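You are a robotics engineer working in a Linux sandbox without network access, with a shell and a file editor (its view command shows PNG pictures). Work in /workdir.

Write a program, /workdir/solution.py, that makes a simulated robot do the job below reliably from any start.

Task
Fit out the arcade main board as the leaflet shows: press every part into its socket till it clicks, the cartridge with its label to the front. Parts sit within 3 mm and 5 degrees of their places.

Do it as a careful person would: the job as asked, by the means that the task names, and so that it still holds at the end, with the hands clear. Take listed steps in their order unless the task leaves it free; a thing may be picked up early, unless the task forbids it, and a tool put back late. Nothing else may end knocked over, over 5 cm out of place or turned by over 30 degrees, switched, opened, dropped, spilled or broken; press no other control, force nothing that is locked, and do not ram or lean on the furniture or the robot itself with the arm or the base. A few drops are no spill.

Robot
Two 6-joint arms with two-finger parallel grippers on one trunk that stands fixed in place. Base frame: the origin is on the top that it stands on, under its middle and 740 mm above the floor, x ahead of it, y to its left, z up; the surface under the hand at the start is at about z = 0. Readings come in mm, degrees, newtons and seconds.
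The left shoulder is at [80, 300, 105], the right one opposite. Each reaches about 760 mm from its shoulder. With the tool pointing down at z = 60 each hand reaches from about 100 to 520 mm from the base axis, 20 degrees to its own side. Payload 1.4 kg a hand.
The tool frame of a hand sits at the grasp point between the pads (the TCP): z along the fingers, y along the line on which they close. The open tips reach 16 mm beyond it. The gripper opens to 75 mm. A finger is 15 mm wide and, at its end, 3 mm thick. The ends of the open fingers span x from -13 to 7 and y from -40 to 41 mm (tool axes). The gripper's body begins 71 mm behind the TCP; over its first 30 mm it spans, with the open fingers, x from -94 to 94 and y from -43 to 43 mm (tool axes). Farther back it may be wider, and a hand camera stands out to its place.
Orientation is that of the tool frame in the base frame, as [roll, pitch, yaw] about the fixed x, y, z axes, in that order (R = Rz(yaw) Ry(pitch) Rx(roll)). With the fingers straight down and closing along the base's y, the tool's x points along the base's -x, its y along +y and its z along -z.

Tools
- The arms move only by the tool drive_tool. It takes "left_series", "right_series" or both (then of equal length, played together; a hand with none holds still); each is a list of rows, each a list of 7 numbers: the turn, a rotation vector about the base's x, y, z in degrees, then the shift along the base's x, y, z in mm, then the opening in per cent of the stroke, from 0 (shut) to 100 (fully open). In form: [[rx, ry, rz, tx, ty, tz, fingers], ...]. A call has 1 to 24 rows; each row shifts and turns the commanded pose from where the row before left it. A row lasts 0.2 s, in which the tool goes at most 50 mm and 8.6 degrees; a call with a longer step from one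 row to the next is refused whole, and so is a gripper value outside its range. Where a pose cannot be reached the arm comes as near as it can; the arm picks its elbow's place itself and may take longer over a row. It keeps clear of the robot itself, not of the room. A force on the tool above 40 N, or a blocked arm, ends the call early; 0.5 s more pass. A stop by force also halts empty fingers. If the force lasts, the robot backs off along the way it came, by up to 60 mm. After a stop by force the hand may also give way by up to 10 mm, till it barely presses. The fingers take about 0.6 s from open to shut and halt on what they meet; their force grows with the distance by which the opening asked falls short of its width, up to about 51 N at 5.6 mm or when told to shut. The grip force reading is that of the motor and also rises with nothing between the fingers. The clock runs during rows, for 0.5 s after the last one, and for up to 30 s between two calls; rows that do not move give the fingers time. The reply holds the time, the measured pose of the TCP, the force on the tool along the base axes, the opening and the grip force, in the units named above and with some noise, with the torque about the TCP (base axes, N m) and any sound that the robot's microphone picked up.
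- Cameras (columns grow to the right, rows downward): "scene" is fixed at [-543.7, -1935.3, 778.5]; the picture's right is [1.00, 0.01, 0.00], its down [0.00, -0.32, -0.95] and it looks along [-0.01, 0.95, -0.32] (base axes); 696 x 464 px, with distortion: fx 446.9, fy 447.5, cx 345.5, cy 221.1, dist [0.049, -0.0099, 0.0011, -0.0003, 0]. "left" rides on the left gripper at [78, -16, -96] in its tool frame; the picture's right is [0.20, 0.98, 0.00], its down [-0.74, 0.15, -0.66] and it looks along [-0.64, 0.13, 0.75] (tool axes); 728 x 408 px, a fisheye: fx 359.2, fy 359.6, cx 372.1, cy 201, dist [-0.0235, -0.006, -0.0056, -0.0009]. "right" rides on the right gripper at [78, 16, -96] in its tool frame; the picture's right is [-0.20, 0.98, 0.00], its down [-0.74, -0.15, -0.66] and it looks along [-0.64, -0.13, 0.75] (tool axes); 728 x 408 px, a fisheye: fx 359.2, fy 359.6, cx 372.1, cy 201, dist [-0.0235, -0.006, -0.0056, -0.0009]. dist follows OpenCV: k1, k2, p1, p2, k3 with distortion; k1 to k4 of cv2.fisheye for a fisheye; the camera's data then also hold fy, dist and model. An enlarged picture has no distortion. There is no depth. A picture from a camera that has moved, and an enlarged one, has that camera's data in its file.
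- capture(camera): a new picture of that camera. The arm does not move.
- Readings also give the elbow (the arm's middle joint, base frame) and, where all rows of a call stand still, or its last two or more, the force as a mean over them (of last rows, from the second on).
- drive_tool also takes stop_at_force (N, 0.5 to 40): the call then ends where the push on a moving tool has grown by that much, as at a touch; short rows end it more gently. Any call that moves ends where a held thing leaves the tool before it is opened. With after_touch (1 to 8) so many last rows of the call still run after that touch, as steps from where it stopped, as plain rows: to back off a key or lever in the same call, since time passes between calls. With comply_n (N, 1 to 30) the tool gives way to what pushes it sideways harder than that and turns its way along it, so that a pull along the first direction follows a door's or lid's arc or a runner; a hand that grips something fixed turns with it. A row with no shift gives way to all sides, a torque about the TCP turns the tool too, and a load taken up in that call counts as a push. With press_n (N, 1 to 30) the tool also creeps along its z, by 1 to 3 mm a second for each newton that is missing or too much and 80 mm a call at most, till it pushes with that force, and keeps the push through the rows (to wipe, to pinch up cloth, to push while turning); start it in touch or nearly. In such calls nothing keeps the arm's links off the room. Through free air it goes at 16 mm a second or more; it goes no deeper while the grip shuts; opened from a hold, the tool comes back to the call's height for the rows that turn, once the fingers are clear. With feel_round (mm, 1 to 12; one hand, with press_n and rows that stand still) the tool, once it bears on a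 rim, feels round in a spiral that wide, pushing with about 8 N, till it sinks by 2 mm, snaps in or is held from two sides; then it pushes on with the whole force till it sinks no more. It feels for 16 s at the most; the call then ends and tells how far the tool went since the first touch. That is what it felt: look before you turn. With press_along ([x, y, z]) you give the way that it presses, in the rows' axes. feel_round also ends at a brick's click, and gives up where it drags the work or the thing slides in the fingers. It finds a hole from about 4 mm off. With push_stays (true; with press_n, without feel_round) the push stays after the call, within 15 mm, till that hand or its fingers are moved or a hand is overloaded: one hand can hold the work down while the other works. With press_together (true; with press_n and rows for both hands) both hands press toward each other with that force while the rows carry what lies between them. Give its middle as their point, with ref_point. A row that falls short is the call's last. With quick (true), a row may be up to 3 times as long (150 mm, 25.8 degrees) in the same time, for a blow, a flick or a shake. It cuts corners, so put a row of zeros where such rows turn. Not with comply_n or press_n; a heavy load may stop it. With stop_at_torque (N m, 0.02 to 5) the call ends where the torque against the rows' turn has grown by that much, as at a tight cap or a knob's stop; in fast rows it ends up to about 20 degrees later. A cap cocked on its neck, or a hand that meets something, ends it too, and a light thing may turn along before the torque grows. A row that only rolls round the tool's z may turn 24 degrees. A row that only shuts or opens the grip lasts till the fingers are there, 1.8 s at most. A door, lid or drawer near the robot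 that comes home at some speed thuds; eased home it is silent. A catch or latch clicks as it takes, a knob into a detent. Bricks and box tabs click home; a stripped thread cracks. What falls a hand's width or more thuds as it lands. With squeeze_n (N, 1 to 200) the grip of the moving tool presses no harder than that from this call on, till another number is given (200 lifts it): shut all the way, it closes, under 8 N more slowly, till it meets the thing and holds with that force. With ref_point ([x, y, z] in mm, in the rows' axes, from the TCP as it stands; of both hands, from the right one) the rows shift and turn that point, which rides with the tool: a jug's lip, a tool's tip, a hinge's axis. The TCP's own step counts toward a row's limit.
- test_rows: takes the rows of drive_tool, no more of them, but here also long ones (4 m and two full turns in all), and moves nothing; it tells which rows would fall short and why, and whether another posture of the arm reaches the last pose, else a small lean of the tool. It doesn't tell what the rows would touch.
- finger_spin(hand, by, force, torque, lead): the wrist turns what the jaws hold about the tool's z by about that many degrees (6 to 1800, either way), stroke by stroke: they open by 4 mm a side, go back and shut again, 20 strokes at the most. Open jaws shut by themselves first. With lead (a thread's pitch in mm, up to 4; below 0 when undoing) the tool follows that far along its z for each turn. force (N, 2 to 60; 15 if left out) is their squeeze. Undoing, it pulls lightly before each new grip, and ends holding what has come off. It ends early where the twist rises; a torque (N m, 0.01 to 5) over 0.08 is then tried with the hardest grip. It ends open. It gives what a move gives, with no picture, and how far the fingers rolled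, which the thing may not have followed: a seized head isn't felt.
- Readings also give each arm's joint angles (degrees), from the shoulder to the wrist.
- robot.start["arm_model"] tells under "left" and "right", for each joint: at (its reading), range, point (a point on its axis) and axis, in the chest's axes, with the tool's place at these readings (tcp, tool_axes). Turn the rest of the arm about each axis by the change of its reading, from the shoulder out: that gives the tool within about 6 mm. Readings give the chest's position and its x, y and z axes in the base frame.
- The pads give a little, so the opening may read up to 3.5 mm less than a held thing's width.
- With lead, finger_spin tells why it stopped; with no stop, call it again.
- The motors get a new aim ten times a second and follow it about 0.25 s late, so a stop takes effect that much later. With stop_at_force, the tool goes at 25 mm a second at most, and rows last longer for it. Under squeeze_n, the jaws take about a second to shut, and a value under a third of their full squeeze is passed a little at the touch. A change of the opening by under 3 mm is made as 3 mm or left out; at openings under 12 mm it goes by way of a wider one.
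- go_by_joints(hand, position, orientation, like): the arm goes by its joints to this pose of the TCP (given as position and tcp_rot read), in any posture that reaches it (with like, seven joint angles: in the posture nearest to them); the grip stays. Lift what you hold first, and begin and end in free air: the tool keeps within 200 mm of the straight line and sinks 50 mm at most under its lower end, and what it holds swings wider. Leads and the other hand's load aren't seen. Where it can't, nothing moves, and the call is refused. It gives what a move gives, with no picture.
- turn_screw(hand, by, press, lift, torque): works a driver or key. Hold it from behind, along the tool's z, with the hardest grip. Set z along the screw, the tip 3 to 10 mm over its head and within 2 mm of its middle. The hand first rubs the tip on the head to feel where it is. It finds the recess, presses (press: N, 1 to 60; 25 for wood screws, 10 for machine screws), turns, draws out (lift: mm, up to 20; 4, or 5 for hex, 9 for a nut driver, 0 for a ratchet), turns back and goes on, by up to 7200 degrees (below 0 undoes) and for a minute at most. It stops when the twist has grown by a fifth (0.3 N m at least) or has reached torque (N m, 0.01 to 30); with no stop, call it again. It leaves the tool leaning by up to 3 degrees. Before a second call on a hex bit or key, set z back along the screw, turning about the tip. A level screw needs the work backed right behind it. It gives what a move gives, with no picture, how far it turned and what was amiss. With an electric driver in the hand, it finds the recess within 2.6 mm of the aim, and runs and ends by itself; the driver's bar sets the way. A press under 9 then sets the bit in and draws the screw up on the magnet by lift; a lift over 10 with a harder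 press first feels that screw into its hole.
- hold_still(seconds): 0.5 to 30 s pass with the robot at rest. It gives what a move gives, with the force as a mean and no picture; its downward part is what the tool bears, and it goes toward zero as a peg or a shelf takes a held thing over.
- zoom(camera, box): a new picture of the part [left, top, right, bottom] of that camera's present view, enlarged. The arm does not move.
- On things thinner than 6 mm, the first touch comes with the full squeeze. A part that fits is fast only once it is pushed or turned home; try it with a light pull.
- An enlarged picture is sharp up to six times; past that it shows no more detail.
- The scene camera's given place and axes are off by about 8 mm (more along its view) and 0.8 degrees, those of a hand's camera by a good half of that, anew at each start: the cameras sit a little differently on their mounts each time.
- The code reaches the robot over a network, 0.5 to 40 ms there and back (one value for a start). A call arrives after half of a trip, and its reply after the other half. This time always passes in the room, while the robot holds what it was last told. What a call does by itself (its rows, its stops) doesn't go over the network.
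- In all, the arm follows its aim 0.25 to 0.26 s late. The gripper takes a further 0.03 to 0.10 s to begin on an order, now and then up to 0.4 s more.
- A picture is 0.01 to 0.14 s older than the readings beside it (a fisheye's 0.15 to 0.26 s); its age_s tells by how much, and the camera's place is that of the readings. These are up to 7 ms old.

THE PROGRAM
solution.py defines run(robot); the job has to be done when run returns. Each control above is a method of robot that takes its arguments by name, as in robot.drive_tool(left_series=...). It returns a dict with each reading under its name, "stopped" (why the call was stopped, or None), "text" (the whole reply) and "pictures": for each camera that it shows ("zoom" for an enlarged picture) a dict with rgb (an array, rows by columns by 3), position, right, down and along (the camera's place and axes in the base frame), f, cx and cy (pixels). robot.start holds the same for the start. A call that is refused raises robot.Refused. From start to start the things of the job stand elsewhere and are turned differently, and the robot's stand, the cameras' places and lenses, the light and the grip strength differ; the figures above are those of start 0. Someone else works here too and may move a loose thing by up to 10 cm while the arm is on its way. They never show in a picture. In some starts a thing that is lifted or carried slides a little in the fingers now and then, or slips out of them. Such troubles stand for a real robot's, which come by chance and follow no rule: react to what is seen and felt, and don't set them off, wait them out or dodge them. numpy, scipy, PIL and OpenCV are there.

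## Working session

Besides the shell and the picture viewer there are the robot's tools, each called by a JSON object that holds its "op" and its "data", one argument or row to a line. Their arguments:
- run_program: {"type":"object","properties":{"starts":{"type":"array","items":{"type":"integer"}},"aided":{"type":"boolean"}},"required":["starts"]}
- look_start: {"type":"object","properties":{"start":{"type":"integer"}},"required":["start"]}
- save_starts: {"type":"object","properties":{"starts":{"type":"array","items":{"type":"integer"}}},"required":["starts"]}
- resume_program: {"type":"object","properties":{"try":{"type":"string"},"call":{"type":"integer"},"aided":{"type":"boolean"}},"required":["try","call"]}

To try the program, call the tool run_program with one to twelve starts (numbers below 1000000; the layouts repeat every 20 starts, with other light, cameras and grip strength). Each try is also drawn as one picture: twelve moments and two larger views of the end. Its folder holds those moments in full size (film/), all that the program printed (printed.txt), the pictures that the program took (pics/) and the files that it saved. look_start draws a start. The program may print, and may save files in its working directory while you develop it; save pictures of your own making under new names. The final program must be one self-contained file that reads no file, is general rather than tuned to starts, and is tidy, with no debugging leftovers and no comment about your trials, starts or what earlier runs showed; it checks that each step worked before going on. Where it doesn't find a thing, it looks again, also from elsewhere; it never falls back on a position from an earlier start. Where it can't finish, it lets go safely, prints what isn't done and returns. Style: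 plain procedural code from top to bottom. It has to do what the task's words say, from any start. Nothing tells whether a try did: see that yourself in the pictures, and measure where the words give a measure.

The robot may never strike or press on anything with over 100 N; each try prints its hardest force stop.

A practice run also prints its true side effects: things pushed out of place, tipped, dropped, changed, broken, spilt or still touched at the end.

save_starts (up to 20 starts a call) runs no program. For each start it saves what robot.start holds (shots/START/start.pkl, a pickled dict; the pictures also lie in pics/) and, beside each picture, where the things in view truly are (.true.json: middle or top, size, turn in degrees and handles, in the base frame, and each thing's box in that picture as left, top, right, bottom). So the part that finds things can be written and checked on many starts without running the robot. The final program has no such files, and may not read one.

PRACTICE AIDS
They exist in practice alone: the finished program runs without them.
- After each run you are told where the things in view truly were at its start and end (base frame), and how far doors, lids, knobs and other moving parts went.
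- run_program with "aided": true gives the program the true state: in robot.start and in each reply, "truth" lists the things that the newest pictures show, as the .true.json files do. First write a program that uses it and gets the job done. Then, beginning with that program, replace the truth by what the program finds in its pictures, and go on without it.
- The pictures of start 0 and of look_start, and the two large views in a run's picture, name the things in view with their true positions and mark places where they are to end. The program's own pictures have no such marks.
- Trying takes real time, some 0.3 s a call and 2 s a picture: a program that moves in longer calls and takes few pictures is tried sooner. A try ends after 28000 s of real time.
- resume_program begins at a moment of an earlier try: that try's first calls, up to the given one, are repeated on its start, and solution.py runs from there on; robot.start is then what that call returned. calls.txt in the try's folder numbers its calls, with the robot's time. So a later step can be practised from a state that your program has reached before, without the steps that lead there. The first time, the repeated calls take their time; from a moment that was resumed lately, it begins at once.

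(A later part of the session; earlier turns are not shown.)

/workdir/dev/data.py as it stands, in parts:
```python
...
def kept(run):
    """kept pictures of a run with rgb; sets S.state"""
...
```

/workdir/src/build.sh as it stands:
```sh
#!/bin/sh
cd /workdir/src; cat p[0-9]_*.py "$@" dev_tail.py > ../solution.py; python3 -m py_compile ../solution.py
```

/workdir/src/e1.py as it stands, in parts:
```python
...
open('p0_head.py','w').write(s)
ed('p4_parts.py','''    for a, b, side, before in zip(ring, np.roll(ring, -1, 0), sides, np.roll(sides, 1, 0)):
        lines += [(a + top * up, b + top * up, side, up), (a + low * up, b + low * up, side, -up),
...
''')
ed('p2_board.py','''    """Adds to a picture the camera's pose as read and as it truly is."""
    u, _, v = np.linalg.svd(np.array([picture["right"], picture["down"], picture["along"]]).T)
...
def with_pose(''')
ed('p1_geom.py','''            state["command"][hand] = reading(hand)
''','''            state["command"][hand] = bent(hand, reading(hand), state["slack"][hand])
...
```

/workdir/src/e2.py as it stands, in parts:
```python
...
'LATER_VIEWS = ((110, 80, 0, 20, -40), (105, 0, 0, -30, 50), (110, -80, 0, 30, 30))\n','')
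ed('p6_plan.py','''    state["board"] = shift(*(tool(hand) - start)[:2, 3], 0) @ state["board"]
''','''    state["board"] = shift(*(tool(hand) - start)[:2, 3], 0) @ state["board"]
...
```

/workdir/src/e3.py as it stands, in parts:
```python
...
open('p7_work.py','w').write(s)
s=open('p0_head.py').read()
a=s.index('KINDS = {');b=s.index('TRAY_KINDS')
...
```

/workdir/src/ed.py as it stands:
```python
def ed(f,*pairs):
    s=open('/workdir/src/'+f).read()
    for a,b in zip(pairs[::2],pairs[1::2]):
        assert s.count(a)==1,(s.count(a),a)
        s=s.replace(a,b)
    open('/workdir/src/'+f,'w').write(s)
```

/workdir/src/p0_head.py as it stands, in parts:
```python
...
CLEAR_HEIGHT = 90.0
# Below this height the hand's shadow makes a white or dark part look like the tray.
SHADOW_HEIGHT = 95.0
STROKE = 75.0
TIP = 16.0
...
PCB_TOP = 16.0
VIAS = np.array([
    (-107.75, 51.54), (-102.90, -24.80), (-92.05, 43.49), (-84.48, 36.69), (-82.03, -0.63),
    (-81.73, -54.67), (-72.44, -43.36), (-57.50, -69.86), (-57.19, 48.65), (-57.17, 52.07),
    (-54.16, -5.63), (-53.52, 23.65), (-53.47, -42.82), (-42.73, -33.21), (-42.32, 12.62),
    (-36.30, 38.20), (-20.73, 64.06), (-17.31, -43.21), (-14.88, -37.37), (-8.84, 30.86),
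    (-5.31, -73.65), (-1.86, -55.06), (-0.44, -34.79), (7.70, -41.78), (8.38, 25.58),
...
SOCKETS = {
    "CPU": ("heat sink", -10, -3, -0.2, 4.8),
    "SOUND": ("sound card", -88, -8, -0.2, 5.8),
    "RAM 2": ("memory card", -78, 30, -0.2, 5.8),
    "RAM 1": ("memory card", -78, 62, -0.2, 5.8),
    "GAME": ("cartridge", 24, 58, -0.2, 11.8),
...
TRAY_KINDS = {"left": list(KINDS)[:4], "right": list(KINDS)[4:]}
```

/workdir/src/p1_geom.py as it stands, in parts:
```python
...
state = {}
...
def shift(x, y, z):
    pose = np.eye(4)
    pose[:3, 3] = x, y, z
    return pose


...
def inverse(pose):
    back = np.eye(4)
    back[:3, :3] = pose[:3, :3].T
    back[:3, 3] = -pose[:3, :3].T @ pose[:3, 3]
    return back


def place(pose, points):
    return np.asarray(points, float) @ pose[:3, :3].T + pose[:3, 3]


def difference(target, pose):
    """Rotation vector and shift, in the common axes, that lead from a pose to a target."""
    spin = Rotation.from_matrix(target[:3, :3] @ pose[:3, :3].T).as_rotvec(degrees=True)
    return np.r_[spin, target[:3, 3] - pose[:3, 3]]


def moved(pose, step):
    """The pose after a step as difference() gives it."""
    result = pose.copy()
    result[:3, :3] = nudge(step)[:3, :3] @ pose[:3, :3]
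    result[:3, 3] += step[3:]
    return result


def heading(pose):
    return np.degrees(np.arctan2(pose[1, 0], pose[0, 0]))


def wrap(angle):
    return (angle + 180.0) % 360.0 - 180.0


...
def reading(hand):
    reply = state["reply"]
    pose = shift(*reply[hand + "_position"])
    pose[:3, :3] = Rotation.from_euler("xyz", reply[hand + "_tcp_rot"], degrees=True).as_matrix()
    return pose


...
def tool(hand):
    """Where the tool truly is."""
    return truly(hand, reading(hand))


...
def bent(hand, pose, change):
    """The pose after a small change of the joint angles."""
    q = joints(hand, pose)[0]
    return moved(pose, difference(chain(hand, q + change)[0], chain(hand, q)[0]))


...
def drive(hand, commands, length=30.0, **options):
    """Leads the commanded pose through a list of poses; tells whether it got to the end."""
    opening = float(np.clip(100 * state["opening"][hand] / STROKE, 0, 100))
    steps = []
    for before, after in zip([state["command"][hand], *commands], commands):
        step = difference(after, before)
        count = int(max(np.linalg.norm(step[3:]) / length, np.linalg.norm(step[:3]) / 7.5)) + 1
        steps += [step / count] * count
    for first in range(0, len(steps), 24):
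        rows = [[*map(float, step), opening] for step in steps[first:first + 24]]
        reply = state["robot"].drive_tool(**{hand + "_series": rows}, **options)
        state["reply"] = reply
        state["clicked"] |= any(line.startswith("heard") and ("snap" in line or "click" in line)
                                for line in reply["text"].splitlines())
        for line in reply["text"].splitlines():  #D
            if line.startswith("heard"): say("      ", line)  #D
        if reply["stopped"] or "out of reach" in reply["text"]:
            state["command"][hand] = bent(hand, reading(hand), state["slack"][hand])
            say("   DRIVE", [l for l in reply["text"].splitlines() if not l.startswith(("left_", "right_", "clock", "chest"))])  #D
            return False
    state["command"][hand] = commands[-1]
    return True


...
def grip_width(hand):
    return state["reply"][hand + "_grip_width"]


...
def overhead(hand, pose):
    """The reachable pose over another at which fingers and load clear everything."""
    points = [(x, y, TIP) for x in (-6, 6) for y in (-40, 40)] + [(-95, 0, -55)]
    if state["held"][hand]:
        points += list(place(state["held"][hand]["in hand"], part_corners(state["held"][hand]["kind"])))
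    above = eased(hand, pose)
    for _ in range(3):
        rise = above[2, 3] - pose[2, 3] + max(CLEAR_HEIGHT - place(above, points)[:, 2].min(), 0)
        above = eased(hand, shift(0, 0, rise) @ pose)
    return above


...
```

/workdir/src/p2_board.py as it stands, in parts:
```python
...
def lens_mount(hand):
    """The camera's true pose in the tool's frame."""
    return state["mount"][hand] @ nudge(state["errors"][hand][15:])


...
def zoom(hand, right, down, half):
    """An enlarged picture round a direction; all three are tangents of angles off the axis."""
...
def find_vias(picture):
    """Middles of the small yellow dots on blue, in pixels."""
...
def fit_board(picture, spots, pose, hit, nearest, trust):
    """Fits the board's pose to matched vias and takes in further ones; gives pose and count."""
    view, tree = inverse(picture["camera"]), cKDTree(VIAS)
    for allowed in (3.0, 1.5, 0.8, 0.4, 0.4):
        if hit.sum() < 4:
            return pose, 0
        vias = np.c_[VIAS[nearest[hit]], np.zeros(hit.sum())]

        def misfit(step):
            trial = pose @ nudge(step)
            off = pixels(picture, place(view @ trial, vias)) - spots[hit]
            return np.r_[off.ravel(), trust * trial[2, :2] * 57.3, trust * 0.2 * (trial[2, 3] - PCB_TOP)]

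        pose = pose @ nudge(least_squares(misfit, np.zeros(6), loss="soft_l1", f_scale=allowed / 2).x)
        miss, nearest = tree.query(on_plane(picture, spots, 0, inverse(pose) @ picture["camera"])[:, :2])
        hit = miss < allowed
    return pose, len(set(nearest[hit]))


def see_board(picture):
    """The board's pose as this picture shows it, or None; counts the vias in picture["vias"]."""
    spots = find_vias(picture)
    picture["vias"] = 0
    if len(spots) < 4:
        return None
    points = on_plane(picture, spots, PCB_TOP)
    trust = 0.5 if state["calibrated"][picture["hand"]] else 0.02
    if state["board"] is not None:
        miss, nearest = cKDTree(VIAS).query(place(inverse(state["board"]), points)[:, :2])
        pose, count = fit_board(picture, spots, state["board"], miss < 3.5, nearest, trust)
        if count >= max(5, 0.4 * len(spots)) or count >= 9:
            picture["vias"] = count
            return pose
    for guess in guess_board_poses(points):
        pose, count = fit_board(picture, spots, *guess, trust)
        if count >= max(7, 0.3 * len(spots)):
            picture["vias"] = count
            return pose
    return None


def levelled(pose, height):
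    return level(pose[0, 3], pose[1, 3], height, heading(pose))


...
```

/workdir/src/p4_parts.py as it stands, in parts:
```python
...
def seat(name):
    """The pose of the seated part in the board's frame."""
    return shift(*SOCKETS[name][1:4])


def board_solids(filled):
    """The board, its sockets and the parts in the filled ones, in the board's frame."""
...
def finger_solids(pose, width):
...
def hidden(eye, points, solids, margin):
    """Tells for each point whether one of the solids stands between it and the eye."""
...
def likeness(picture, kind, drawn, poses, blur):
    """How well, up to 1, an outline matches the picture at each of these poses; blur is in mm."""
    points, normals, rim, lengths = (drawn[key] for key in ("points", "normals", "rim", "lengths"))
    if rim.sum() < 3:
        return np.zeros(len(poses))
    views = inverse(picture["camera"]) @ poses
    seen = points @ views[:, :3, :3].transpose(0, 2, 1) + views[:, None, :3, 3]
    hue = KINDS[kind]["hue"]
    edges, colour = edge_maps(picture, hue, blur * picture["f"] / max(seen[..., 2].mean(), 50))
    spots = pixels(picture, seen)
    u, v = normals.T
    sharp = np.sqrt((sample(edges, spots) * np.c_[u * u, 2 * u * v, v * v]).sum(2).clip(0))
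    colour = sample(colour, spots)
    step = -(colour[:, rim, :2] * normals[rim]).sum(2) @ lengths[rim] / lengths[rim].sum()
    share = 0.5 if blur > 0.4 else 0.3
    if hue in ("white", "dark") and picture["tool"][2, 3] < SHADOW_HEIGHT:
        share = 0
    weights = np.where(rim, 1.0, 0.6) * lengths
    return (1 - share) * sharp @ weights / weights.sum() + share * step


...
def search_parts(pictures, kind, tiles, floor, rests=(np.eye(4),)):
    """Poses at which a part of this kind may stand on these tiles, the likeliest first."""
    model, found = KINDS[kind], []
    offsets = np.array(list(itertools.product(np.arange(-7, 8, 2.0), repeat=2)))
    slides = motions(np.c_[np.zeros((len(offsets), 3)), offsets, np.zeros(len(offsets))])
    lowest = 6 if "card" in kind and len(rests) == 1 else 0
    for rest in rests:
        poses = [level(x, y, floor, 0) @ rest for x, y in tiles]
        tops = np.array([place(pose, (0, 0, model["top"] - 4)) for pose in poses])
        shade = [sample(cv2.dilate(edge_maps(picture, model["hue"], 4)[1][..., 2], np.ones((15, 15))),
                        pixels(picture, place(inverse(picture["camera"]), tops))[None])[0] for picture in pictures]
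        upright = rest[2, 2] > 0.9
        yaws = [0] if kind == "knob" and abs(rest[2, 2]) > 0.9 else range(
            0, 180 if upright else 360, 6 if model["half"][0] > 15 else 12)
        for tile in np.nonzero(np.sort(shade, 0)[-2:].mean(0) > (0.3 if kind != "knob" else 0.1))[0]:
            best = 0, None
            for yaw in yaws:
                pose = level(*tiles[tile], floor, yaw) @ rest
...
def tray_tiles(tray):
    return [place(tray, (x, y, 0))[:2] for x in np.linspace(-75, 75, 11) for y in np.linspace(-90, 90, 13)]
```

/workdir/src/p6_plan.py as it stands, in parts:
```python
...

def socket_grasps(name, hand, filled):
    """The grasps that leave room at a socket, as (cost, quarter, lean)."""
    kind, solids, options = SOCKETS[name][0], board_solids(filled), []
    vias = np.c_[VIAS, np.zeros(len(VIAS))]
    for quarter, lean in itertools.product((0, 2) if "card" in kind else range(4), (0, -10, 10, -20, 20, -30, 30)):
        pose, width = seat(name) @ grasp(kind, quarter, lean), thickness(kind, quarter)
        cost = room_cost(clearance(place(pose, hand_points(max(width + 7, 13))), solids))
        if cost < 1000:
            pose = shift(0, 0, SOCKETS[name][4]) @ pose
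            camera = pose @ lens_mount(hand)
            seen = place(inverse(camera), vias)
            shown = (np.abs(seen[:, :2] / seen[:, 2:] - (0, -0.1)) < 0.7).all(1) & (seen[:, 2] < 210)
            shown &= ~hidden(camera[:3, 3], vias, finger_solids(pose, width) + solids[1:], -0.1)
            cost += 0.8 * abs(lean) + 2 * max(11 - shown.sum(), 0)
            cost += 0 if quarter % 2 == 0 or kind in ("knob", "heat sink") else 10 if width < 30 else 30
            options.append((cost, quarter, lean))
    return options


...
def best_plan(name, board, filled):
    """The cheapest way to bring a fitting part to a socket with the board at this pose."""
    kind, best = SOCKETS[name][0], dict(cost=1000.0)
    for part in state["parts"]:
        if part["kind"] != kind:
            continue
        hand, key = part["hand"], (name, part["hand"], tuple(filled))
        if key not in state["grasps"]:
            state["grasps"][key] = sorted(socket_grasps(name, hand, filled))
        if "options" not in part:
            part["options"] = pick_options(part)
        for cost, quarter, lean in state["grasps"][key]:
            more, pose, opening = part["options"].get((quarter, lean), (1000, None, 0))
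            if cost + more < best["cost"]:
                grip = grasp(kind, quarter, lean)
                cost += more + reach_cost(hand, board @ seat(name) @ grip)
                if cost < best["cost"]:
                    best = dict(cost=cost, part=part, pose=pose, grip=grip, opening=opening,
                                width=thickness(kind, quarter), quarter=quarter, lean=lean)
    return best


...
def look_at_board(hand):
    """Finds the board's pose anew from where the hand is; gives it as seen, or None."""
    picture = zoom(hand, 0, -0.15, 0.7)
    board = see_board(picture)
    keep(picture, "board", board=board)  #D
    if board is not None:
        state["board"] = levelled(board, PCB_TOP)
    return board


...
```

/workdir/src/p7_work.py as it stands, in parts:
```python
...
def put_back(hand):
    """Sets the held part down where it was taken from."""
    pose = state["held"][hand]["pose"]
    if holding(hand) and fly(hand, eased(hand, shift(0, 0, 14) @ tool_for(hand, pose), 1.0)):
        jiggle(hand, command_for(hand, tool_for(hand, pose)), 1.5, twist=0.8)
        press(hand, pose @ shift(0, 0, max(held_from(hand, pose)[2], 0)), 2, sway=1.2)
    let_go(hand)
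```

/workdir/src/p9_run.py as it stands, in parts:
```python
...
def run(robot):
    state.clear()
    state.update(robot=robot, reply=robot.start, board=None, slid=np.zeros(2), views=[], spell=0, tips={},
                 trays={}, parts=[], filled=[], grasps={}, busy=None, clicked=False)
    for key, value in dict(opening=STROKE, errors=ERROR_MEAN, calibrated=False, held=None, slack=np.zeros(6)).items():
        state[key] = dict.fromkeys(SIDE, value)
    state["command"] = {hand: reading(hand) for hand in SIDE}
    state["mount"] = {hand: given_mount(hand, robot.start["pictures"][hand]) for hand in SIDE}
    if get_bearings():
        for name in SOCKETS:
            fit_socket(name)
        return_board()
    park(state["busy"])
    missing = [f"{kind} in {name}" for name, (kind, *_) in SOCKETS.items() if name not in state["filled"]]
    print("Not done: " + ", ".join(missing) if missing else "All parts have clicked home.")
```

```bash
cd /workdir/src; python3 - <<'E'
from ed import ed
ed('p4_parts.py','''    if hue in ("white", "dark") and picture["tool"][2, 3] < SHADOW_HEIGHT:
''','''    if hue in ("white", "dark") and np.linalg.norm((picture["tool"] - poses[0])[:3, 3]) < SHADOW:
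''','''np.ones((15, 15))),''','''np.ones((45, 45))),''')
ed('p0_head.py','''# Below this height the hand's shadow makes a white or dark part look like the tray.
SHADOW_HEIGHT = 95.0
''','''# This near the hand, its shadow makes a white or dark part look like the tray.
SHADOW = 75.0
''')
ed('p1_geom.py','''    steps = []
    for before, after in zip([state["command"][hand], *commands], commands):
        step = difference(after, before)
        count = int(max(np.linalg.norm(step[3:]) / length, np.linalg.norm(step[:3]) / 7.5)) + 1
        steps += [step / count] * count
''','''    pose, steps = state["command"][hand], []
    for command in commands:
        step = difference(command, pose)
        for left in range(int(max(np.linalg.norm(step[3:]) / length, np.linalg.norm(step[:3]) / 7.5)) + 1, 0, -1):
            # The robot rounds its rows; doing so here keeps both on the same pose.
            step = difference(command, pose) / left
            steps.append(np.r_[step[:3].round(2), step[3:].round(1)])
            pose = moved(pose, steps[-1])
''','''    state["command"][hand] = commands[-1]
''','''    state["command"][hand] = pose
''','''        state["command"][hand] = bent(hand, reading(hand), state["slack"][hand])
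        return False
    state["slack"]''','''        state["command"][hand], state["slack"][hand] = reading(hand), np.zeros(6)
        return False
    state["slack"]''')
ed('p2_board.py','''    view, tree = inverse(picture["camera"]), cKDTree(VIAS)
    for allowed in (3.0, 1.5, 0.8, 0.4, 0.4):
        if hit.sum() < 4:
            return pose, 0
''','''    view, tree, first = inverse(picture["camera"]), cKDTree(VIAS), pose
    for allowed in (3.0, 1.5, 0.8, 0.4, 0.4):
        if hit.sum() < 3:
            return pose, 0
''','''            return np.r_[off.ravel(), trust * trial[2, :2] * 57.3, trust * 0.2 * (trial[2, 3] - PCB_TOP)]
''','''            doubt = np.r_[57.3 * trial[2, :2], 0.2 * (trial[2, 3] - PCB_TOP), wrap(heading(trial) - heading(first))]
            return np.r_[off.ravel(), trust * doubt * (1 if len(vias) > 6 else 3)]
''','''    if len(spots) < 4:
        return None
''','''    if len(spots) < 3:
        return None
''','''        if count >= max(5, 0.4 * len(spots)) or count >= 9:
''','''        if count >= max(3, 0.4 * len(spots)) or count >= 9:
''')
ed('p6_plan.py','''def socket_grasps(name, hand, filled):''','''def best_sight(hand, pose, width, solids):
    """With the tool at a pose over the board: which way to look for vias, and how many show there."""
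    camera, vias = pose @ lens_mount(hand), np.c_[VIAS, np.zeros(len(VIAS))]
    seen = place(inverse(camera), vias)
    free = ~hidden(camera[:3, 3], vias, finger_solids(pose, width) + solids, -0.1)
    worth = free * np.clip((230 - seen[:, 2]) / 80, 0, 1) * (seen[:, 2] > 30)
    count, right = max((worth @ (np.abs(seen[:, :2] / seen[:, 2:] - (right, -0.1)) < 0.68).all(1) - abs(right), right)
                       for right in (0, -0.2, 0.2, -0.4, 0.4))
    return right, count


def socket_grasps(name, hand, filled):''','''    vias = np.c_[VIAS, np.zeros(len(VIAS))]
    for quarter''','''    for quarter''','''            pose = shift(0, 0, SOCKETS[name][4]) @ pose
            camera = pose @ lens_mount(hand)
            seen = place(inverse(camera), vias)
            shown = (np.abs(seen[:, :2] / seen[:, 2:] - (0, -0.1)) < 0.7).all(1) & (seen[:, 2] < 210)
            shown &= ~hidden(camera[:3, 3], vias, finger_solids(pose, width) + solids[1:], -0.1)
            cost += 0.8 * abs(lean) + 2 * max(11 - shown.sum(), 0)
''','''            vias = best_sight(hand, shift(0, 0, SOCKETS[name][4]) @ pose, width, solids[1:])[1]
            cost += 0.8 * abs(lean) + 0.6 * max(10 - vias, 0) ** 2
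''','''            more, pose, opening = part["options"].get((quarter, lean), (1000, None, 0))
''','''            more, pose, opening = part["options"].get((quarter, lean), (1000, None, 0))
            more += 30 * state["failed"].count((name, quarter, lean))
''','''    picture = zoom(hand, 0, -0.15, 0.7)
''','''    solids = board_solids(state["filled"])[1:]
    right = best_sight(hand, inverse(state["board"]) @ tool(hand), grip_width(hand), solids)[0]
    picture = zoom(hand, right, -0.15, 0.7)
''')
ed('p9_run.py','''        if state["held"][hand]:
            put_back(hand)
''','''        if plan:
            state["failed"].append((name, plan["quarter"], plan["lean"]))
        if state["held"][hand]:
            put_back(hand)
''','''filled=[], grasps={},''','''filled=[], failed=[], grasps={},''')
E
./build.sh; cd ../dev; python3 - <<'E'
from data import *
import time
for run in ('023_start47','023_start49'):
    K,L=kept(run)
    out=[]
    for i,k in enumerate(K):
        if k['tag']=='board' and k['hand']=='right' and 90<i<135:
            if k['board'] is not None and k['vias']>9: S.state['board']=S.levelled(k['board'],16);ref=k['board']
            old=k['vias'];b=S.see_board(k)
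            out.append('%d:%d/%d/%d%s'%(i,old,k['vias'],len(S.find_vias(k)),'' if b is None else S.difference(b@S.seat('K1'),ref@S.seat('K1'))[2:].round(1)))
    print(' '.join(out))
names=list(S.SOCKETS)
for i,n in enumerate(names):
    h='left' if i<5 else 'right'
    print(n,[(round(c),q,l) for c,q,l in sorted(S.socket_grasps(n,h,names[:i]))[:7]])
K,L=kept('023_start50')
V=[k for k in K if k['tag']=='tray'][3:6]
for kind in S.TRAY_KINDS['left']:
    t=time.time();print(kind,[(f[0][:3,3].round(),round(f[1],2)) for f in S.search_parts(V,kind,S.tray_tiles(L['state']['trays']['left']),5)],round(time.time()-t,1))
E
```

```text
91:11/11/13[-0.  0.  0. -0.] 93:5/5/6[ 0.1 -0.9  0.   0.4] 95:0/4/7[-0.  -0.9 -0.3  0.4] 96:13/13/16[-0. -0.  0.  0.] 98:5/5/7[ 0.1 -1.3 -0.4 -0.1] 100:0/4/5[-0.  -1.  -0.7  0.4] 101:12/12/15[ 0.  0. -0. -0.] 103:5/5/7[-0.2  0.2 -0.7  0.4] 105:0/4/6[-0.  -0.5 -0.7  0.5] 106:12/12/14[-0. -0.  0.  0.] 108:6/6/9[ 0.1 -0.9 -0.3 -0. ] 110:0/4/6[ 0.1 -1.2 -0.4  0.7] 111:12/12/15[ 0.  0.  0. -0.] 113:6/6/9[ 0.1 -1.2 -0.2 -0. ] 115:0/4/6[-0.  -0.8 -0.4  0.6] 116:12/12/14[ 0.  0.  0. -0.] 118:5/5/7[-0.2  0.1 -0.9  0.3] 120:0/4/6[-0.2 -0.2 -0.7  0.7] 121:12/12/14[-0. -0.  0.  0.] 123:7/7/9[-0.   0.  -0.3 -0.1] 125:0/4/6[-0.1 -0.2 -0.4  0.5] 126:11/11/14[ 0.  0.  0. -0.] 128:5/5/8[ 0.1 -1.4 -0.   0.5] 130:0/3/5[-0.  -0.9 -0.6  0.5] 131:12/12/14[ 0.  0. -0. -0.] 133:5/5/6[-0.2  0.3 -0.9  0.2]
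93:23/23/23[-0. -0. -0.  0.] 95:23/23/24[ 0.  0.  0. -0.] 97:23/23/24[0. 0. 0. 0.] 102:13/13/14[ 0.  0.  0. -0.] 104:6/6/11[ 0.1  0.1  0.6 -0.2] 106:0/4/7[ 0.  -0.6 -0.2 -0.3] 107:13/13/15[0. 0. 0. 0.] 109:6/6/10[-0.1 -0.3 -0.6  0.1] 111:0/4/7[-0.1 -0.2 -1.1  0.1] 112:13/13/15[ 0. -0.  0. -0.] 114:7/7/12[ 0.1 -0.2  0.4 -0.2] 116:0/4/6[ 0.  -1.1 -0.3  0.2] 117:13/13/14[0. 0. 0. 0.] 119:6/6/10[ 0.  -0.3 -0.6  0.1] 121:0/4/6[ 0.2 -0.8  0.   0.3] 122:13/13/14[ 0. -0.  0. -0.] 124:6/6/10[-0.3  0.5 -1.2  0.5] 126:0/4/8[-0.2 -0.2 -1.   0.2] 127:13/13/14[ 0.  0. -0.  0.] 129:6/6/11[-0.1  0.6 -1.1  0.2] 131:0/4/7[ 0.1 -0.3 -0.7  0.3] 132:13/13/15[-0.  0. -0.  0.] 134:6/6/10[-0.1  0.3  0.1  0. ]
CPU [(0, 0, 0), (0, 1, 0), (0, 2, 0), (0, 3, 0), (10, 0, 10), (10, 1, 10), (10, 2, 10)]
SOUND [(0, 0, 0), (0, 2, 0), (8, 2, -10), (8, 2, 10), (8, 0, 10), (9, 0, -10), (16, 2, -20)]
RAM 2 [(0, 0, 0), (0, 2, 0), (8, 0, -10), (8, 0, 10), (8, 2, -10), (8, 2, 10), (16, 0, -20)]
RAM 1 [(0, 0, 0), (0, 2, 0), (8, 0, -10), (8, 0, 10), (8, 2, -10), (8, 2, 10), (16, 0, -20)]
GAME [(0, 0, 0), (0, 2, 0), (8, 0, -10), (8, 0, 10), (8, 2, -10), (8, 2, 10), (16, 0, -20)]
USB [(0, 0, 0), (0, 2, 0), (8, 0, -10), (8, 0, 10), (8, 2, -10), (8, 2, 10), (10, 1, 0)]
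KEYS [(0, 0, 0), (7, 2, 0), (8, 0, -10), (8, 0, 10), (13, 1, 0), (13, 3, 0), (15, 2, -10)]
STICK [(0, 0, 0), (0, 2, 0), (8, 0, -10), (8, 0, 10), (8, 2, -10), (13, 1, 0), (13, 3, 0)]
K1 [(0, 2, 0), (2, 0, 0), (8, 0, 10), (8, 2, 10), (8, 2, -10), (10, 1, 0), (10, 3, 0)]
K2 [(0, 0, 0), (1, 2, 0), (8, 0, -10), (8, 0, 10), (8, 2, -10), (9, 2, 10), (13, 1, 0)]
K3 [(0, 0, 0), (1, 2, 0), (8, 0, -10), (8, 0, 10), (8, 2, -10), (9, 2, 10), (13, 1, 0)]
VOL [(0, 0, 0), (0, 2, 0), (0, 3, 0), (8, 0, -10), (8, 0, 10), (8, 1, -10), (8, 2, -10)]
5 A [(3, 0, 0), (3, 2, 0), (12, 1, 0), (12, 3, 0), (18, 0, 10), (18, 2, 10), (19, 0, -10)]
10 A [(3, 0, 0), (5, 2, 0), (12, 1, 0), (12, 3, 0), (18, 0, 10), (19, 0, -10), (19, 2, -10)]
heat sink [(array([230., 194.,   6.]), np.float64(0.51)), (array([230., 206.,   6.]), np.float64(0.39)), (array([239., 194.,   6.]), np.float64(0.33)), (array([230., 171.,   5.]), np.float64(0.3)), (array([230., 215.,   5.]), np.float64(0.28))] 4.5
sound card [(array([225., 279.,   8.]), np.float64(0.74)), (array([225., 291.,   7.]), np.float64(0.46)), (array([225., 263.,   7.]), np.float64(0.44)), (array([225., 305.,   7.]), np.float64(0.28))] 0.8
memory card [(array([285., 273.,   6.]), np.float64(0.59)), (array([341., 273.,   7.]), np.float64(0.58)), (array([285., 262.,   6.]), np.float64(0.47)), (array([341., 262.,   7.]), np.float64(0.45)), (array([342., 290.,   5.]), np.float64(0.38))] 2.1
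cartridge [(array([319., 192.,   6.]), np.float64(0.67)), (array([320., 207.,   6.]), np.float64(0.41)), (array([320., 171.,   5.]), np.float64(0.33)), (array([331., 197.,   5.]), np.float64(0.28)), (array([340., 164.,   5.]), np.float64(0.25))] 2.3
```

{"op": "run_program", "data": {
  "starts": [51,52,53,54,55,56,57,58]
}}

```text
start 51: the program ran to its end; ended at 974 s after 514 calls; force stops 0; side effects: none; picture: runs/024_start51/film.png
truly, at the start (base frame, mm): arcade main board middle [362.0, -1.0, 16.0], turned -86.0 degrees; volume knob middle [345.0, -350.0, 14.0], turned 40.0 degrees; large heat sink middle [287.0, 198.0, 17.0], turned -93.0 degrees; memory card middle [402.0, 270.0, 21.0], turned -93.0 degrees; memory card middle [346.0, 273.0, 21.0], turned -93.0 degrees; sound card middle [287.0, 282.0, 23.0], turned -93.0 degrees; blue relay middle [285.0, -236.0, 20.0], turned 52.0 degrees; blue relay middle [260.0, -295.0, 20.0], turned -90.0 degrees; blue relay middle [260.0, -343.0, 20.0], turned -90.0 degrees; red fuse middle [308.0, -295.0, 16.0], turned -90.0 degrees; orange fuse middle [341.0, -295.0, 16.0], turned -67.0 degrees; terminal plug middle [370.0, -247.0, 17.0], turned -90.0 degrees; terminal plug middle [329.0, -253.0, 17.0], turned 59.0 degrees; wireless dongle middle [308.0, -343.0, 23.0], turned -90.0 degrees; game cartridge middle [377.0, 190.0, 36.0], turned -93.0 degrees; card tray middle [334.0, 238.0, 7.0], turned -93.0 degrees
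truly, at the end (base frame, mm): arcade main board middle [359.0, -4.0, 16.0], turned -87.0 degrees; volume knob middle [304.0, -97.0, 32.0], turned -136.0 degrees; large heat sink middle [355.0, 6.0, 28.0], turned -87.0 degrees; memory card middle [416.0, 78.0, 32.0], turned -87.0 degrees; memory card middle [384.0, 76.0, 32.0], turned -87.0 degrees; sound card middle [346.0, 84.0, 34.0], turned -87.0 degrees; blue relay middle [299.0, 91.0, 30.0], turned 93.0 degrees; blue relay middle [302.0, 55.0, 30.0], turned -87.0 degrees; blue relay middle [304.0, 19.0, 31.0], turned -86.0 degrees; red fuse middle [304.0, -19.0, 26.0], turned -87.0 degrees; orange fuse middle [306.0, -53.0, 26.0], turned -87.0 degrees; terminal plug middle [379.0, -99.0, 27.0], turned -87.0 degrees; terminal plug middle [421.0, -96.0, 27.0], turned 93.0 degrees; wireless dongle middle [339.0, -101.0, 33.0], turned -87.0 degrees; game cartridge middle [418.0, -24.0, 47.0], turned -87.0 degrees; yellow t-shirt middle [299.0, 467.0, 32.0], its own corners (two of the hem, then the upper outer ends) [[295.0, 546.0, 1.0], [303.0, 474.0, 1.0], [201.0, 418.0, 1.0], [376.0, 522.0, 1.0]], the middle of its top edge [277.0, 383.0, 5.0], 20% lying open
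All parts have clicked home.
pecks  | slips 0 stops 0 calls 514 pics 168

start 52: the program ran to its end; ended at 962 s after 485 calls; force stops 0; side effects: none; picture: runs/024_start52/film.png
truly, at the start (base frame, mm): arcade main board middle [240.0, 17.0, 16.0], turned -94.0 degrees; volume knob middle [320.0, -293.0, 14.0], turned -90.0 degrees; large heat sink middle [225.0, 243.0, 17.0], turned -90.0 degrees; memory card middle [336.0, 321.0, 21.0], turned -90.0 degrees; memory card middle [280.0, 321.0, 21.0], turned -90.0 degrees; sound card middle [220.0, 327.0, 23.0], turned -90.0 degrees; blue relay middle [242.0, -252.0, 20.0], turned -98.0 degrees; blue relay middle [210.0, -293.0, 20.0], turned -90.0 degrees; red fuse middle [286.0, -215.0, 16.0], turned 80.0 degrees; orange fuse middle [258.0, -197.0, 16.0], turned -90.0 degrees; terminal plug middle [320.0, -197.0, 17.0], turned -90.0 degrees; terminal plug middle [320.0, -245.0, 17.0], turned -90.0 degrees; wireless dongle middle [258.0, -293.0, 23.0], turned -90.0 degrees; game cartridge middle [315.0, 240.0, 36.0], turned -90.0 degrees; card tray middle [270.0, 285.0, 7.0], turned -90.0 degrees; component tray middle [270.0, -245.0, 7.0], turned -90.0 degrees
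truly, at the end (base frame, mm): arcade main board middle [240.0, 17.0, 16.0], turned -94.0 degrees; volume knob middle [174.0, -69.0, 32.0], turned 86.0 degrees; large heat sink middle [237.0, 27.0, 28.0], turned -94.0 degrees; memory card middle [307.0, 90.0, 32.0], turned -94.0 degrees; memory card middle [275.0, 93.0, 32.0], turned -94.0 degrees; sound card middle [238.0, 105.0, 34.0], turned -94.0 degrees; blue relay middle [190.0, 83.0, 31.0], turned -94.0 degrees; blue relay middle [188.0, 46.0, 30.0], turned -94.0 degrees; blue relay middle [193.0, 118.0, 30.0], turned -94.0 degrees; red fuse middle [295.0, -217.0, 8.0], turned 79.0 degrees; orange fuse middle [181.0, -25.0, 26.0], turned -94.0 degrees; terminal plug middle [247.0, -80.0, 27.0], turned -94.0 degrees; terminal plug middle [289.0, -83.0, 27.0], turned -94.0 degrees; wireless dongle middle [207.0, -77.0, 33.0], turned -94.0 degrees; game cartridge middle [296.0, -10.0, 48.0], turned -94.0 degrees; yellow t-shirt middle [249.0, 517.0, 32.0], its own corners (two of the hem, then the upper outer ends) [[245.0, 596.0, 1.0], [253.0, 524.0, 1.0], [151.0, 468.0, 1.0], [326.0, 572.0, 1.0]], the middle of its top edge [227.0, 433.0, 5.0], 20% lying open
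FAILED 10 A plan True held False call 438
FAILED 10 A plan False held False call 451
FAILED 10 A plan False held False call 462
FAILED 10 A plan False held False call 473
Not done: red fuse in 10 A
pecks  | slips 1 stops 0 calls 485 pics 172

start 53: the program ran to its end; ended at 1015 s after 540 calls; force stops 0; side effects: none; picture: runs/024_start53/film.png
truly, at the start (base frame, mm): arcade main board middle [401.0, -41.0, 16.0], turned -102.0 degrees; volume knob middle [420.0, -343.0, 14.0], turned -90.0 degrees; large heat sink middle [318.0, 214.0, 17.0], turned -110.0 degrees; memory card middle [449.0, 250.0, 21.0], turned -110.0 degrees; memory card middle [396.0, 269.0, 21.0], turned -110.0 degrees; sound card middle [341.0, 294.0, 23.0], turned -110.0 degrees; blue relay middle [310.0, -247.0, 20.0], turned -90.0 degrees; blue relay middle [310.0, -295.0, 20.0], turned -90.0 degrees; blue relay middle [310.0, -343.0, 20.0], turned -90.0 degrees; red fuse middle [373.0, -281.0, 16.0], turned -172.0 degrees; orange fuse middle [358.0, -247.0, 16.0], turned -90.0 degrees; terminal plug middle [370.0, -312.0, 17.0], turned -10.0 degrees; terminal plug middle [429.0, -271.0, 17.0], turned -110.0 degrees; wireless dongle middle [358.0, -343.0, 23.0], turned -90.0 degrees; game cartridge middle [402.0, 181.0, 36.0], turned -110.0 degrees; component tray middle [370.0, -295.0, 7.0], turned -90.0 degrees
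truly, at the end (base frame, mm): arcade main board middle [400.0, -37.0, 16.0], turned -102.0 degrees; volume knob middle [322.0, -113.0, 32.0], turned 80.0 degrees; large heat sink middle [399.0, -27.0, 28.0], turned -102.0 degrees; memory card middle [476.0, 26.0, 32.0], turned -102.0 degrees; memory card middle [445.0, 33.0, 32.0], turned -102.0 degrees; sound card middle [410.0, 51.0, 34.0], turned -102.0 degrees; blue relay middle [360.0, 35.0, 30.0], turned -102.0 degrees; blue relay middle [367.0, 70.0, 30.0], turned -101.0 degrees; blue relay middle [352.0, -1.0, 30.0], turned -102.0 degrees; red fuse middle [342.0, -37.0, 26.0], turned -102.0 degrees; orange fuse middle [335.0, -71.0, 26.0], turned -102.0 degrees; terminal plug middle [393.0, -134.0, 27.0], turned -102.0 degrees; terminal plug middle [435.0, -143.0, 27.0], turned -102.0 degrees; wireless dongle middle [354.0, -126.0, 33.0], turned -102.0 degrees; game cartridge middle [451.0, -73.0, 47.0], turned -102.0 degrees; yellow t-shirt middle [349.0, 467.0, 32.0], its own corners (two of the hem, then the upper outer ends) [[345.0, 546.0, 1.0], [353.0, 474.0, 1.0], [251.0, 418.0, 1.0], [426.0, 522.0, 1.0]], the middle of its top edge [327.0, 383.0, 5.0], 20% lying open
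All parts have clicked home.
pecks  | slips 0 stops 0 calls 540 pics 176

start 54: the program ran to its end; ended at 914 s after 465 calls; force stops 1, the hardest at 40 N; side effects: none; picture: runs/024_start54/film.png
truly, at the start (base frame, mm): arcade main board middle [352.0, -16.0, 16.0], turned -78.0 degrees; volume knob middle [420.0, -343.0, 14.0], turned -90.0 degrees; large heat sink middle [325.0, 193.0, 17.0], turned -90.0 degrees; memory card middle [436.0, 271.0, 21.0], turned -90.0 degrees; memory card middle [380.0, 271.0, 21.0], turned -90.0 degrees; sound card middle [320.0, 277.0, 23.0], turned -90.0 degrees; blue relay middle [310.0, -247.0, 20.0], turned -90.0 degrees; blue relay middle [310.0, -295.0, 20.0], turned -90.0 degrees; blue relay middle [310.0, -343.0, 20.0], turned -90.0 degrees; red fuse middle [386.0, -354.0, 16.0], turned 103.0 degrees; orange fuse middle [358.0, -247.0, 16.0], turned -90.0 degrees; terminal plug middle [398.0, -245.0, 17.0], turned -17.0 degrees; terminal plug middle [404.0, -313.0, 17.0], turned 1.0 degrees; wireless dongle middle [358.0, -343.0, 23.0], turned -90.0 degrees; game cartridge middle [415.0, 190.0, 36.0], turned -90.0 degrees; component tray middle [370.0, -295.0, 7.0], turned -90.0 degrees
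truly, at the end (base frame, mm): arcade main board middle [352.0, -15.0, 16.0], turned -78.0 degrees; volume knob middle [312.0, -116.0, 32.0], turned 104.0 degrees; large heat sink middle [347.0, -6.0, 28.0], turned -78.0 degrees; memory card middle [396.0, 74.0, 32.0], turned -78.0 degrees; memory card middle [365.0, 67.0, 32.0], turned -78.0 degrees; sound card middle [326.0, 69.0, 34.0], turned -78.0 degrees; blue relay middle [279.0, 69.0, 31.0], turned -78.0 degrees; blue relay middle [294.0, -1.0, 30.0], turned -78.0 degrees; blue relay middle [286.0, 34.0, 30.0], turned -78.0 degrees; red fuse middle [300.0, -39.0, 26.0], turned 101.0 degrees; orange fuse middle [307.0, -72.0, 26.0], turned -79.0 degrees; terminal plug middle [427.0, -98.0, 27.0], turned -78.0 degrees; terminal plug middle [386.0, -106.0, 27.0], turned 102.0 degrees; wireless dongle middle [347.0, -115.0, 33.0], turned -78.0 degrees; game cartridge middle [414.0, -27.0, 47.0], turned -78.0 degrees; yellow t-shirt middle [349.0, 467.0, 32.0], its own corners (two of the hem, then the upper outer ends) [[345.0, 546.0, 1.0], [353.0, 474.0, 1.0], [251.0, 418.0, 1.0], [426.0, 522.0, 1.0]], the middle of its top edge [327.0, 383.0, 5.0], 20% lying open
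All parts have clicked home.
pecks  | slips 0 stops 1 calls 465 pics 158

start 55: the program ran to its end; ended at 1075 s after 524 calls; force stops 0; side effects: none; picture: runs/024_start55/film.png
truly, at the start (base frame, mm): arcade main board middle [329.0, 14.0, 16.0], turned 172.0 degrees; volume knob middle [420.0, -293.0, 14.0], turned -90.0 degrees; large heat sink middle [335.0, 232.0, 17.0], turned -87.0 degrees; memory card middle [442.0, 315.0, 21.0], turned -87.0 degrees; memory card middle [386.0, 313.0, 21.0], turned -87.0 degrees; sound card middle [325.0, 316.0, 23.0], turned -87.0 degrees; blue relay middle [310.0, -197.0, 20.0], turned -90.0 degrees; blue relay middle [310.0, -245.0, 20.0], turned -90.0 degrees; blue relay middle [310.0, -293.0, 20.0], turned -90.0 degrees; red fuse middle [387.0, -273.0, 16.0], turned -74.0 degrees; orange fuse middle [382.0, -189.0, 16.0], turned -161.0 degrees; terminal plug middle [420.0, -197.0, 17.0], turned -90.0 degrees; terminal plug middle [420.0, -245.0, 17.0], turned -90.0 degrees; wireless dongle middle [358.0, -293.0, 23.0], turned -90.0 degrees; game cartridge middle [425.0, 233.0, 36.0], turned -87.0 degrees; card tray middle [378.0, 276.0, 7.0], turned -87.0 degrees
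truly, at the end (base frame, mm): arcade main board middle [326.0, 13.0, 16.0], turned 172.0 degrees; volume knob middle [245.0, 85.0, 32.0], turned 171.0 degrees; large heat sink middle [336.0, 15.0, 28.0], turned 172.0 degrees; memory card middle [399.0, -27.0, 32.0], turned 172.0 degrees; memory card middle [395.0, -58.0, 32.0], turned 172.0 degrees; sound card middle [414.0, 10.0, 34.0], turned 173.0 degrees; blue relay middle [430.0, 54.0, 30.0], turned 172.0 degrees; blue relay middle [394.0, 59.0, 30.0], turned 172.0 degrees; blue relay middle [359.0, 63.0, 30.0], turned 172.0 degrees; red fuse middle [321.0, 71.0, 26.0], turned 172.0 degrees; orange fuse middle [287.0, 75.0, 27.0], turned 172.0 degrees; terminal plug middle [229.0, 12.0, 27.0], turned 172.0 degrees; terminal plug middle [223.0, -29.0, 27.0], turned 172.0 degrees; wireless dongle middle [234.0, 52.0, 33.0], turned 172.0 degrees; game cartridge middle [294.0, -41.0, 47.0], turned 172.0 degrees; yellow t-shirt middle [349.0, 517.0, 32.0], its own corners (two of the hem, then the upper outer ends) [[345.0, 596.0, 1.0], [353.0, 524.0, 1.0], [251.0, 468.0, 1.0], [426.0, 572.0, 1.0]], the middle of its top edge [327.0, 433.0, 5.0], 20% lying open
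All parts have clicked home.
pecks  | slips 1 stops 0 calls 524 pics 164

start 56: the program ran to its end; ended at 1183 s after 573 calls; force stops 0; side effects: none; picture: runs/024_start56/film.png
truly, at the start (base frame, mm): arcade main board middle [389.0, -42.0, 16.0], turned 105.0 degrees; volume knob middle [397.0, -333.0, 14.0], turned 169.0 degrees; large heat sink middle [330.0, 176.0, 17.0], turned -89.0 degrees; memory card middle [439.0, 257.0, 21.0], turned -89.0 degrees; memory card middle [383.0, 255.0, 21.0], turned -89.0 degrees; sound card middle [323.0, 260.0, 23.0], turned -89.0 degrees; blue relay middle [310.0, -247.0, 20.0], turned -90.0 degrees; blue relay middle [310.0, -295.0, 20.0], turned -90.0 degrees; blue relay middle [310.0, -343.0, 20.0], turned -90.0 degrees; red fuse middle [342.0, -247.0, 16.0], turned -110.0 degrees; orange fuse middle [392.0, -298.0, 16.0], turned -106.0 degrees; terminal plug middle [420.0, -247.0, 17.0], turned -90.0 degrees; terminal plug middle [393.0, -242.0, 17.0], turned 91.0 degrees; wireless dongle middle [358.0, -343.0, 23.0], turned -90.0 degrees; game cartridge middle [420.0, 175.0, 36.0], turned -89.0 degrees; component tray middle [370.0, -295.0, 7.0], turned -90.0 degrees
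truly, at the end (base frame, mm): arcade main board middle [390.0, -39.0, 16.0], turned 104.0 degrees; volume knob middle [426.0, 63.0, 32.0], turned -88.0 degrees; large heat sink middle [396.0, -48.0, 28.0], turned 104.0 degrees; memory card middle [349.0, -130.0, 32.0], turned 104.0 degrees; memory card middle [380.0, -122.0, 32.0], turned 104.0 degrees; sound card middle [420.0, -122.0, 34.0], turned 104.0 degrees; blue relay middle [449.0, -51.0, 30.0], turned 104.0 degrees; blue relay middle [458.0, -86.0, 30.0], turned 104.0 degrees; blue relay middle [467.0, -121.0, 30.0], turned 104.0 degrees; red fuse middle [442.0, -14.0, 27.0], turned 104.0 degrees; orange fuse middle [433.0, 20.0, 26.0], turned 104.0 degrees; terminal plug middle [312.0, 40.0, 27.0], turned 104.0 degrees; terminal plug middle [353.0, 51.0, 27.0], turned -76.0 degrees; wireless dongle middle [392.0, 61.0, 33.0], turned 104.0 degrees; game cartridge middle [328.0, -30.0, 47.0], turned 104.0 degrees; yellow t-shirt middle [349.0, 467.0, 32.0], its own corners (two of the hem, then the upper outer ends) [[345.0, 546.0, 1.0], [353.0, 474.0, 1.0], [251.0, 418.0, 1.0], [426.0, 522.0, 1.0]], the middle of its top edge [327.0, 383.0, 5.0], 20% lying open
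All parts have clicked home.
pecks  | slips 1 stops 0 calls 573 pics 176

start 57: the program ran to its end; ended at 1063 s after 526 calls; force stops 0; side effects: none; picture: runs/024_start57/film.png
truly, at the start (base frame, mm): arcade main board middle [312.0, -39.0, 16.0], turned -84.0 degrees; volume knob middle [370.0, -343.0, 14.0], turned -90.0 degrees; large heat sink middle [278.0, 204.0, 17.0], turned -94.0 degrees; memory card middle [394.0, 274.0, 21.0], turned -94.0 degrees; memory card middle [338.0, 278.0, 21.0], turned -94.0 degrees; sound card middle [279.0, 288.0, 23.0], turned -94.0 degrees; blue relay middle [260.0, -247.0, 20.0], turned -90.0 degrees; blue relay middle [260.0, -295.0, 20.0], turned -90.0 degrees; blue relay middle [260.0, -343.0, 20.0], turned -90.0 degrees; red fuse middle [308.0, -295.0, 16.0], turned -90.0 degrees; orange fuse middle [308.0, -247.0, 16.0], turned -90.0 degrees; terminal plug middle [370.0, -247.0, 17.0], turned -90.0 degrees; terminal plug middle [342.0, -285.0, 17.0], turned -180.0 degrees; wireless dongle middle [308.0, -343.0, 23.0], turned -90.0 degrees; game cartridge middle [367.0, 195.0, 36.0], turned -94.0 degrees; card tray middle [326.0, 243.0, 7.0], turned -94.0 degrees
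truly, at the end (base frame, mm): arcade main board middle [312.0, -39.0, 16.0], turned -84.0 degrees; volume knob middle [261.0, -135.0, 32.0], turned 5.0 degrees; large heat sink middle [308.0, -30.0, 28.0], turned -84.0 degrees; memory card middle [366.0, 44.0, 32.0], turned -84.0 degrees; memory card middle [334.0, 41.0, 32.0], turned -85.0 degrees; sound card middle [296.0, 48.0, 34.0], turned -85.0 degrees; blue relay middle [249.0, 53.0, 30.0], turned -84.0 degrees; blue relay middle [256.0, -19.0, 30.0], turned -84.0 degrees; blue relay middle [252.0, 17.0, 30.0], turned -84.0 degrees; red fuse middle [258.0, -57.0, 26.0], turned -85.0 degrees; orange fuse middle [261.0, -91.0, 26.0], turned -84.0 degrees; terminal plug middle [377.0, -129.0, 27.0], turned -84.0 degrees; terminal plug middle [332.0, -339.0, 12.0], turned -163.0 degrees; wireless dongle middle [296.0, -137.0, 33.0], turned -85.0 degrees; game cartridge middle [372.0, -57.0, 47.0], turned -85.0 degrees; yellow t-shirt middle [299.0, 467.0, 32.0], its own corners (two of the hem, then the upper outer ends) [[295.0, 546.0, 1.0], [303.0, 474.0, 1.0], [201.0, 418.0, 1.0], [376.0, 522.0, 1.0]], the middle of its top edge [277.0, 383.0, 5.0], 20% lying open
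FAILED KEYS plan True held False call 254
FAILED STICK plan False held False call 293
FAILED STICK plan False held False call 306
FAILED STICK plan True held True call 326
FAILED STICK plan False held False call 340
Not done: plug in STICK
pecks  | slips 1 stops 1 calls 526 pics 188

start 58: the program ran to its end; ended at 1034 s after 549 calls; force stops 0; side effects: none; picture: runs/024_start58/film.png
truly, at the start (base frame, mm): arcade main board middle [378.0, -51.0, 16.0], turned -99.0 degrees; volume knob middle [395.0, -346.0, 14.0], turned -99.0 degrees; large heat sink middle [322.0, 202.0, 17.0], turned -97.0 degrees; memory card middle [442.0, 265.0, 21.0], turned -97.0 degrees; memory card middle [387.0, 272.0, 21.0], turned -97.0 degrees; sound card middle [328.0, 286.0, 23.0], turned -97.0 degrees; blue relay middle [310.0, -247.0, 20.0], turned -90.0 degrees; blue relay middle [310.0, -295.0, 20.0], turned -90.0 degrees; blue relay middle [310.0, -343.0, 20.0], turned -90.0 degrees; red fuse middle [358.0, -295.0, 16.0], turned -90.0 degrees; orange fuse middle [358.0, -247.0, 16.0], turned -90.0 degrees; terminal plug middle [420.0, -247.0, 17.0], turned -90.0 degrees; terminal plug middle [420.0, -295.0, 17.0], turned -90.0 degrees; wireless dongle middle [358.0, -343.0, 23.0], turned -90.0 degrees; game cartridge middle [411.0, 188.0, 36.0], turned -97.0 degrees; component tray middle [370.0, -295.0, 7.0], turned -90.0 degrees
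truly, at the end (base frame, mm): arcade main board middle [385.0, -61.0, 16.0], turned -101.0 degrees; volume knob middle [309.0, -138.0, 32.0], turned 71.0 degrees; large heat sink middle [383.0, -50.0, 28.0], turned -101.0 degrees; memory card middle [460.0, 4.0, 32.0], turned -101.0 degrees; memory card middle [429.0, 10.0, 32.0], turned -101.0 degrees; sound card middle [393.0, 27.0, 34.0], turned -101.0 degrees; blue relay middle [336.0, -26.0, 31.0], turned -101.0 degrees; blue relay middle [350.0, 46.0, 30.0], turned -101.0 degrees; blue relay middle [343.0, 10.0, 31.0], turned -101.0 degrees; red fuse middle [327.0, -62.0, 26.0], turned -101.0 degrees; orange fuse middle [321.0, -95.0, 26.0], turned -101.0 degrees; terminal plug middle [380.0, -158.0, 27.0], turned -101.0 degrees; terminal plug middle [421.0, -166.0, 27.0], turned -101.0 degrees; wireless dongle middle [341.0, -150.0, 33.0], turned -101.0 degrees; game cartridge middle [437.0, -95.0, 47.0], turned -101.0 degrees; yellow t-shirt middle [349.0, 467.0, 32.0], its own corners (two of the hem, then the upper outer ends) [[345.0, 546.0, 1.0], [353.0, 474.0, 1.0], [251.0, 418.0, 1.0], [426.0, 522.0, 1.0]], the middle of its top edge [327.0, 383.0, 5.0], 20% lying open
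All parts have clicked home.
pecks 5 A:0/6- 5 A:1/22 | slips 2 stops 1 calls 549 pics 179
```

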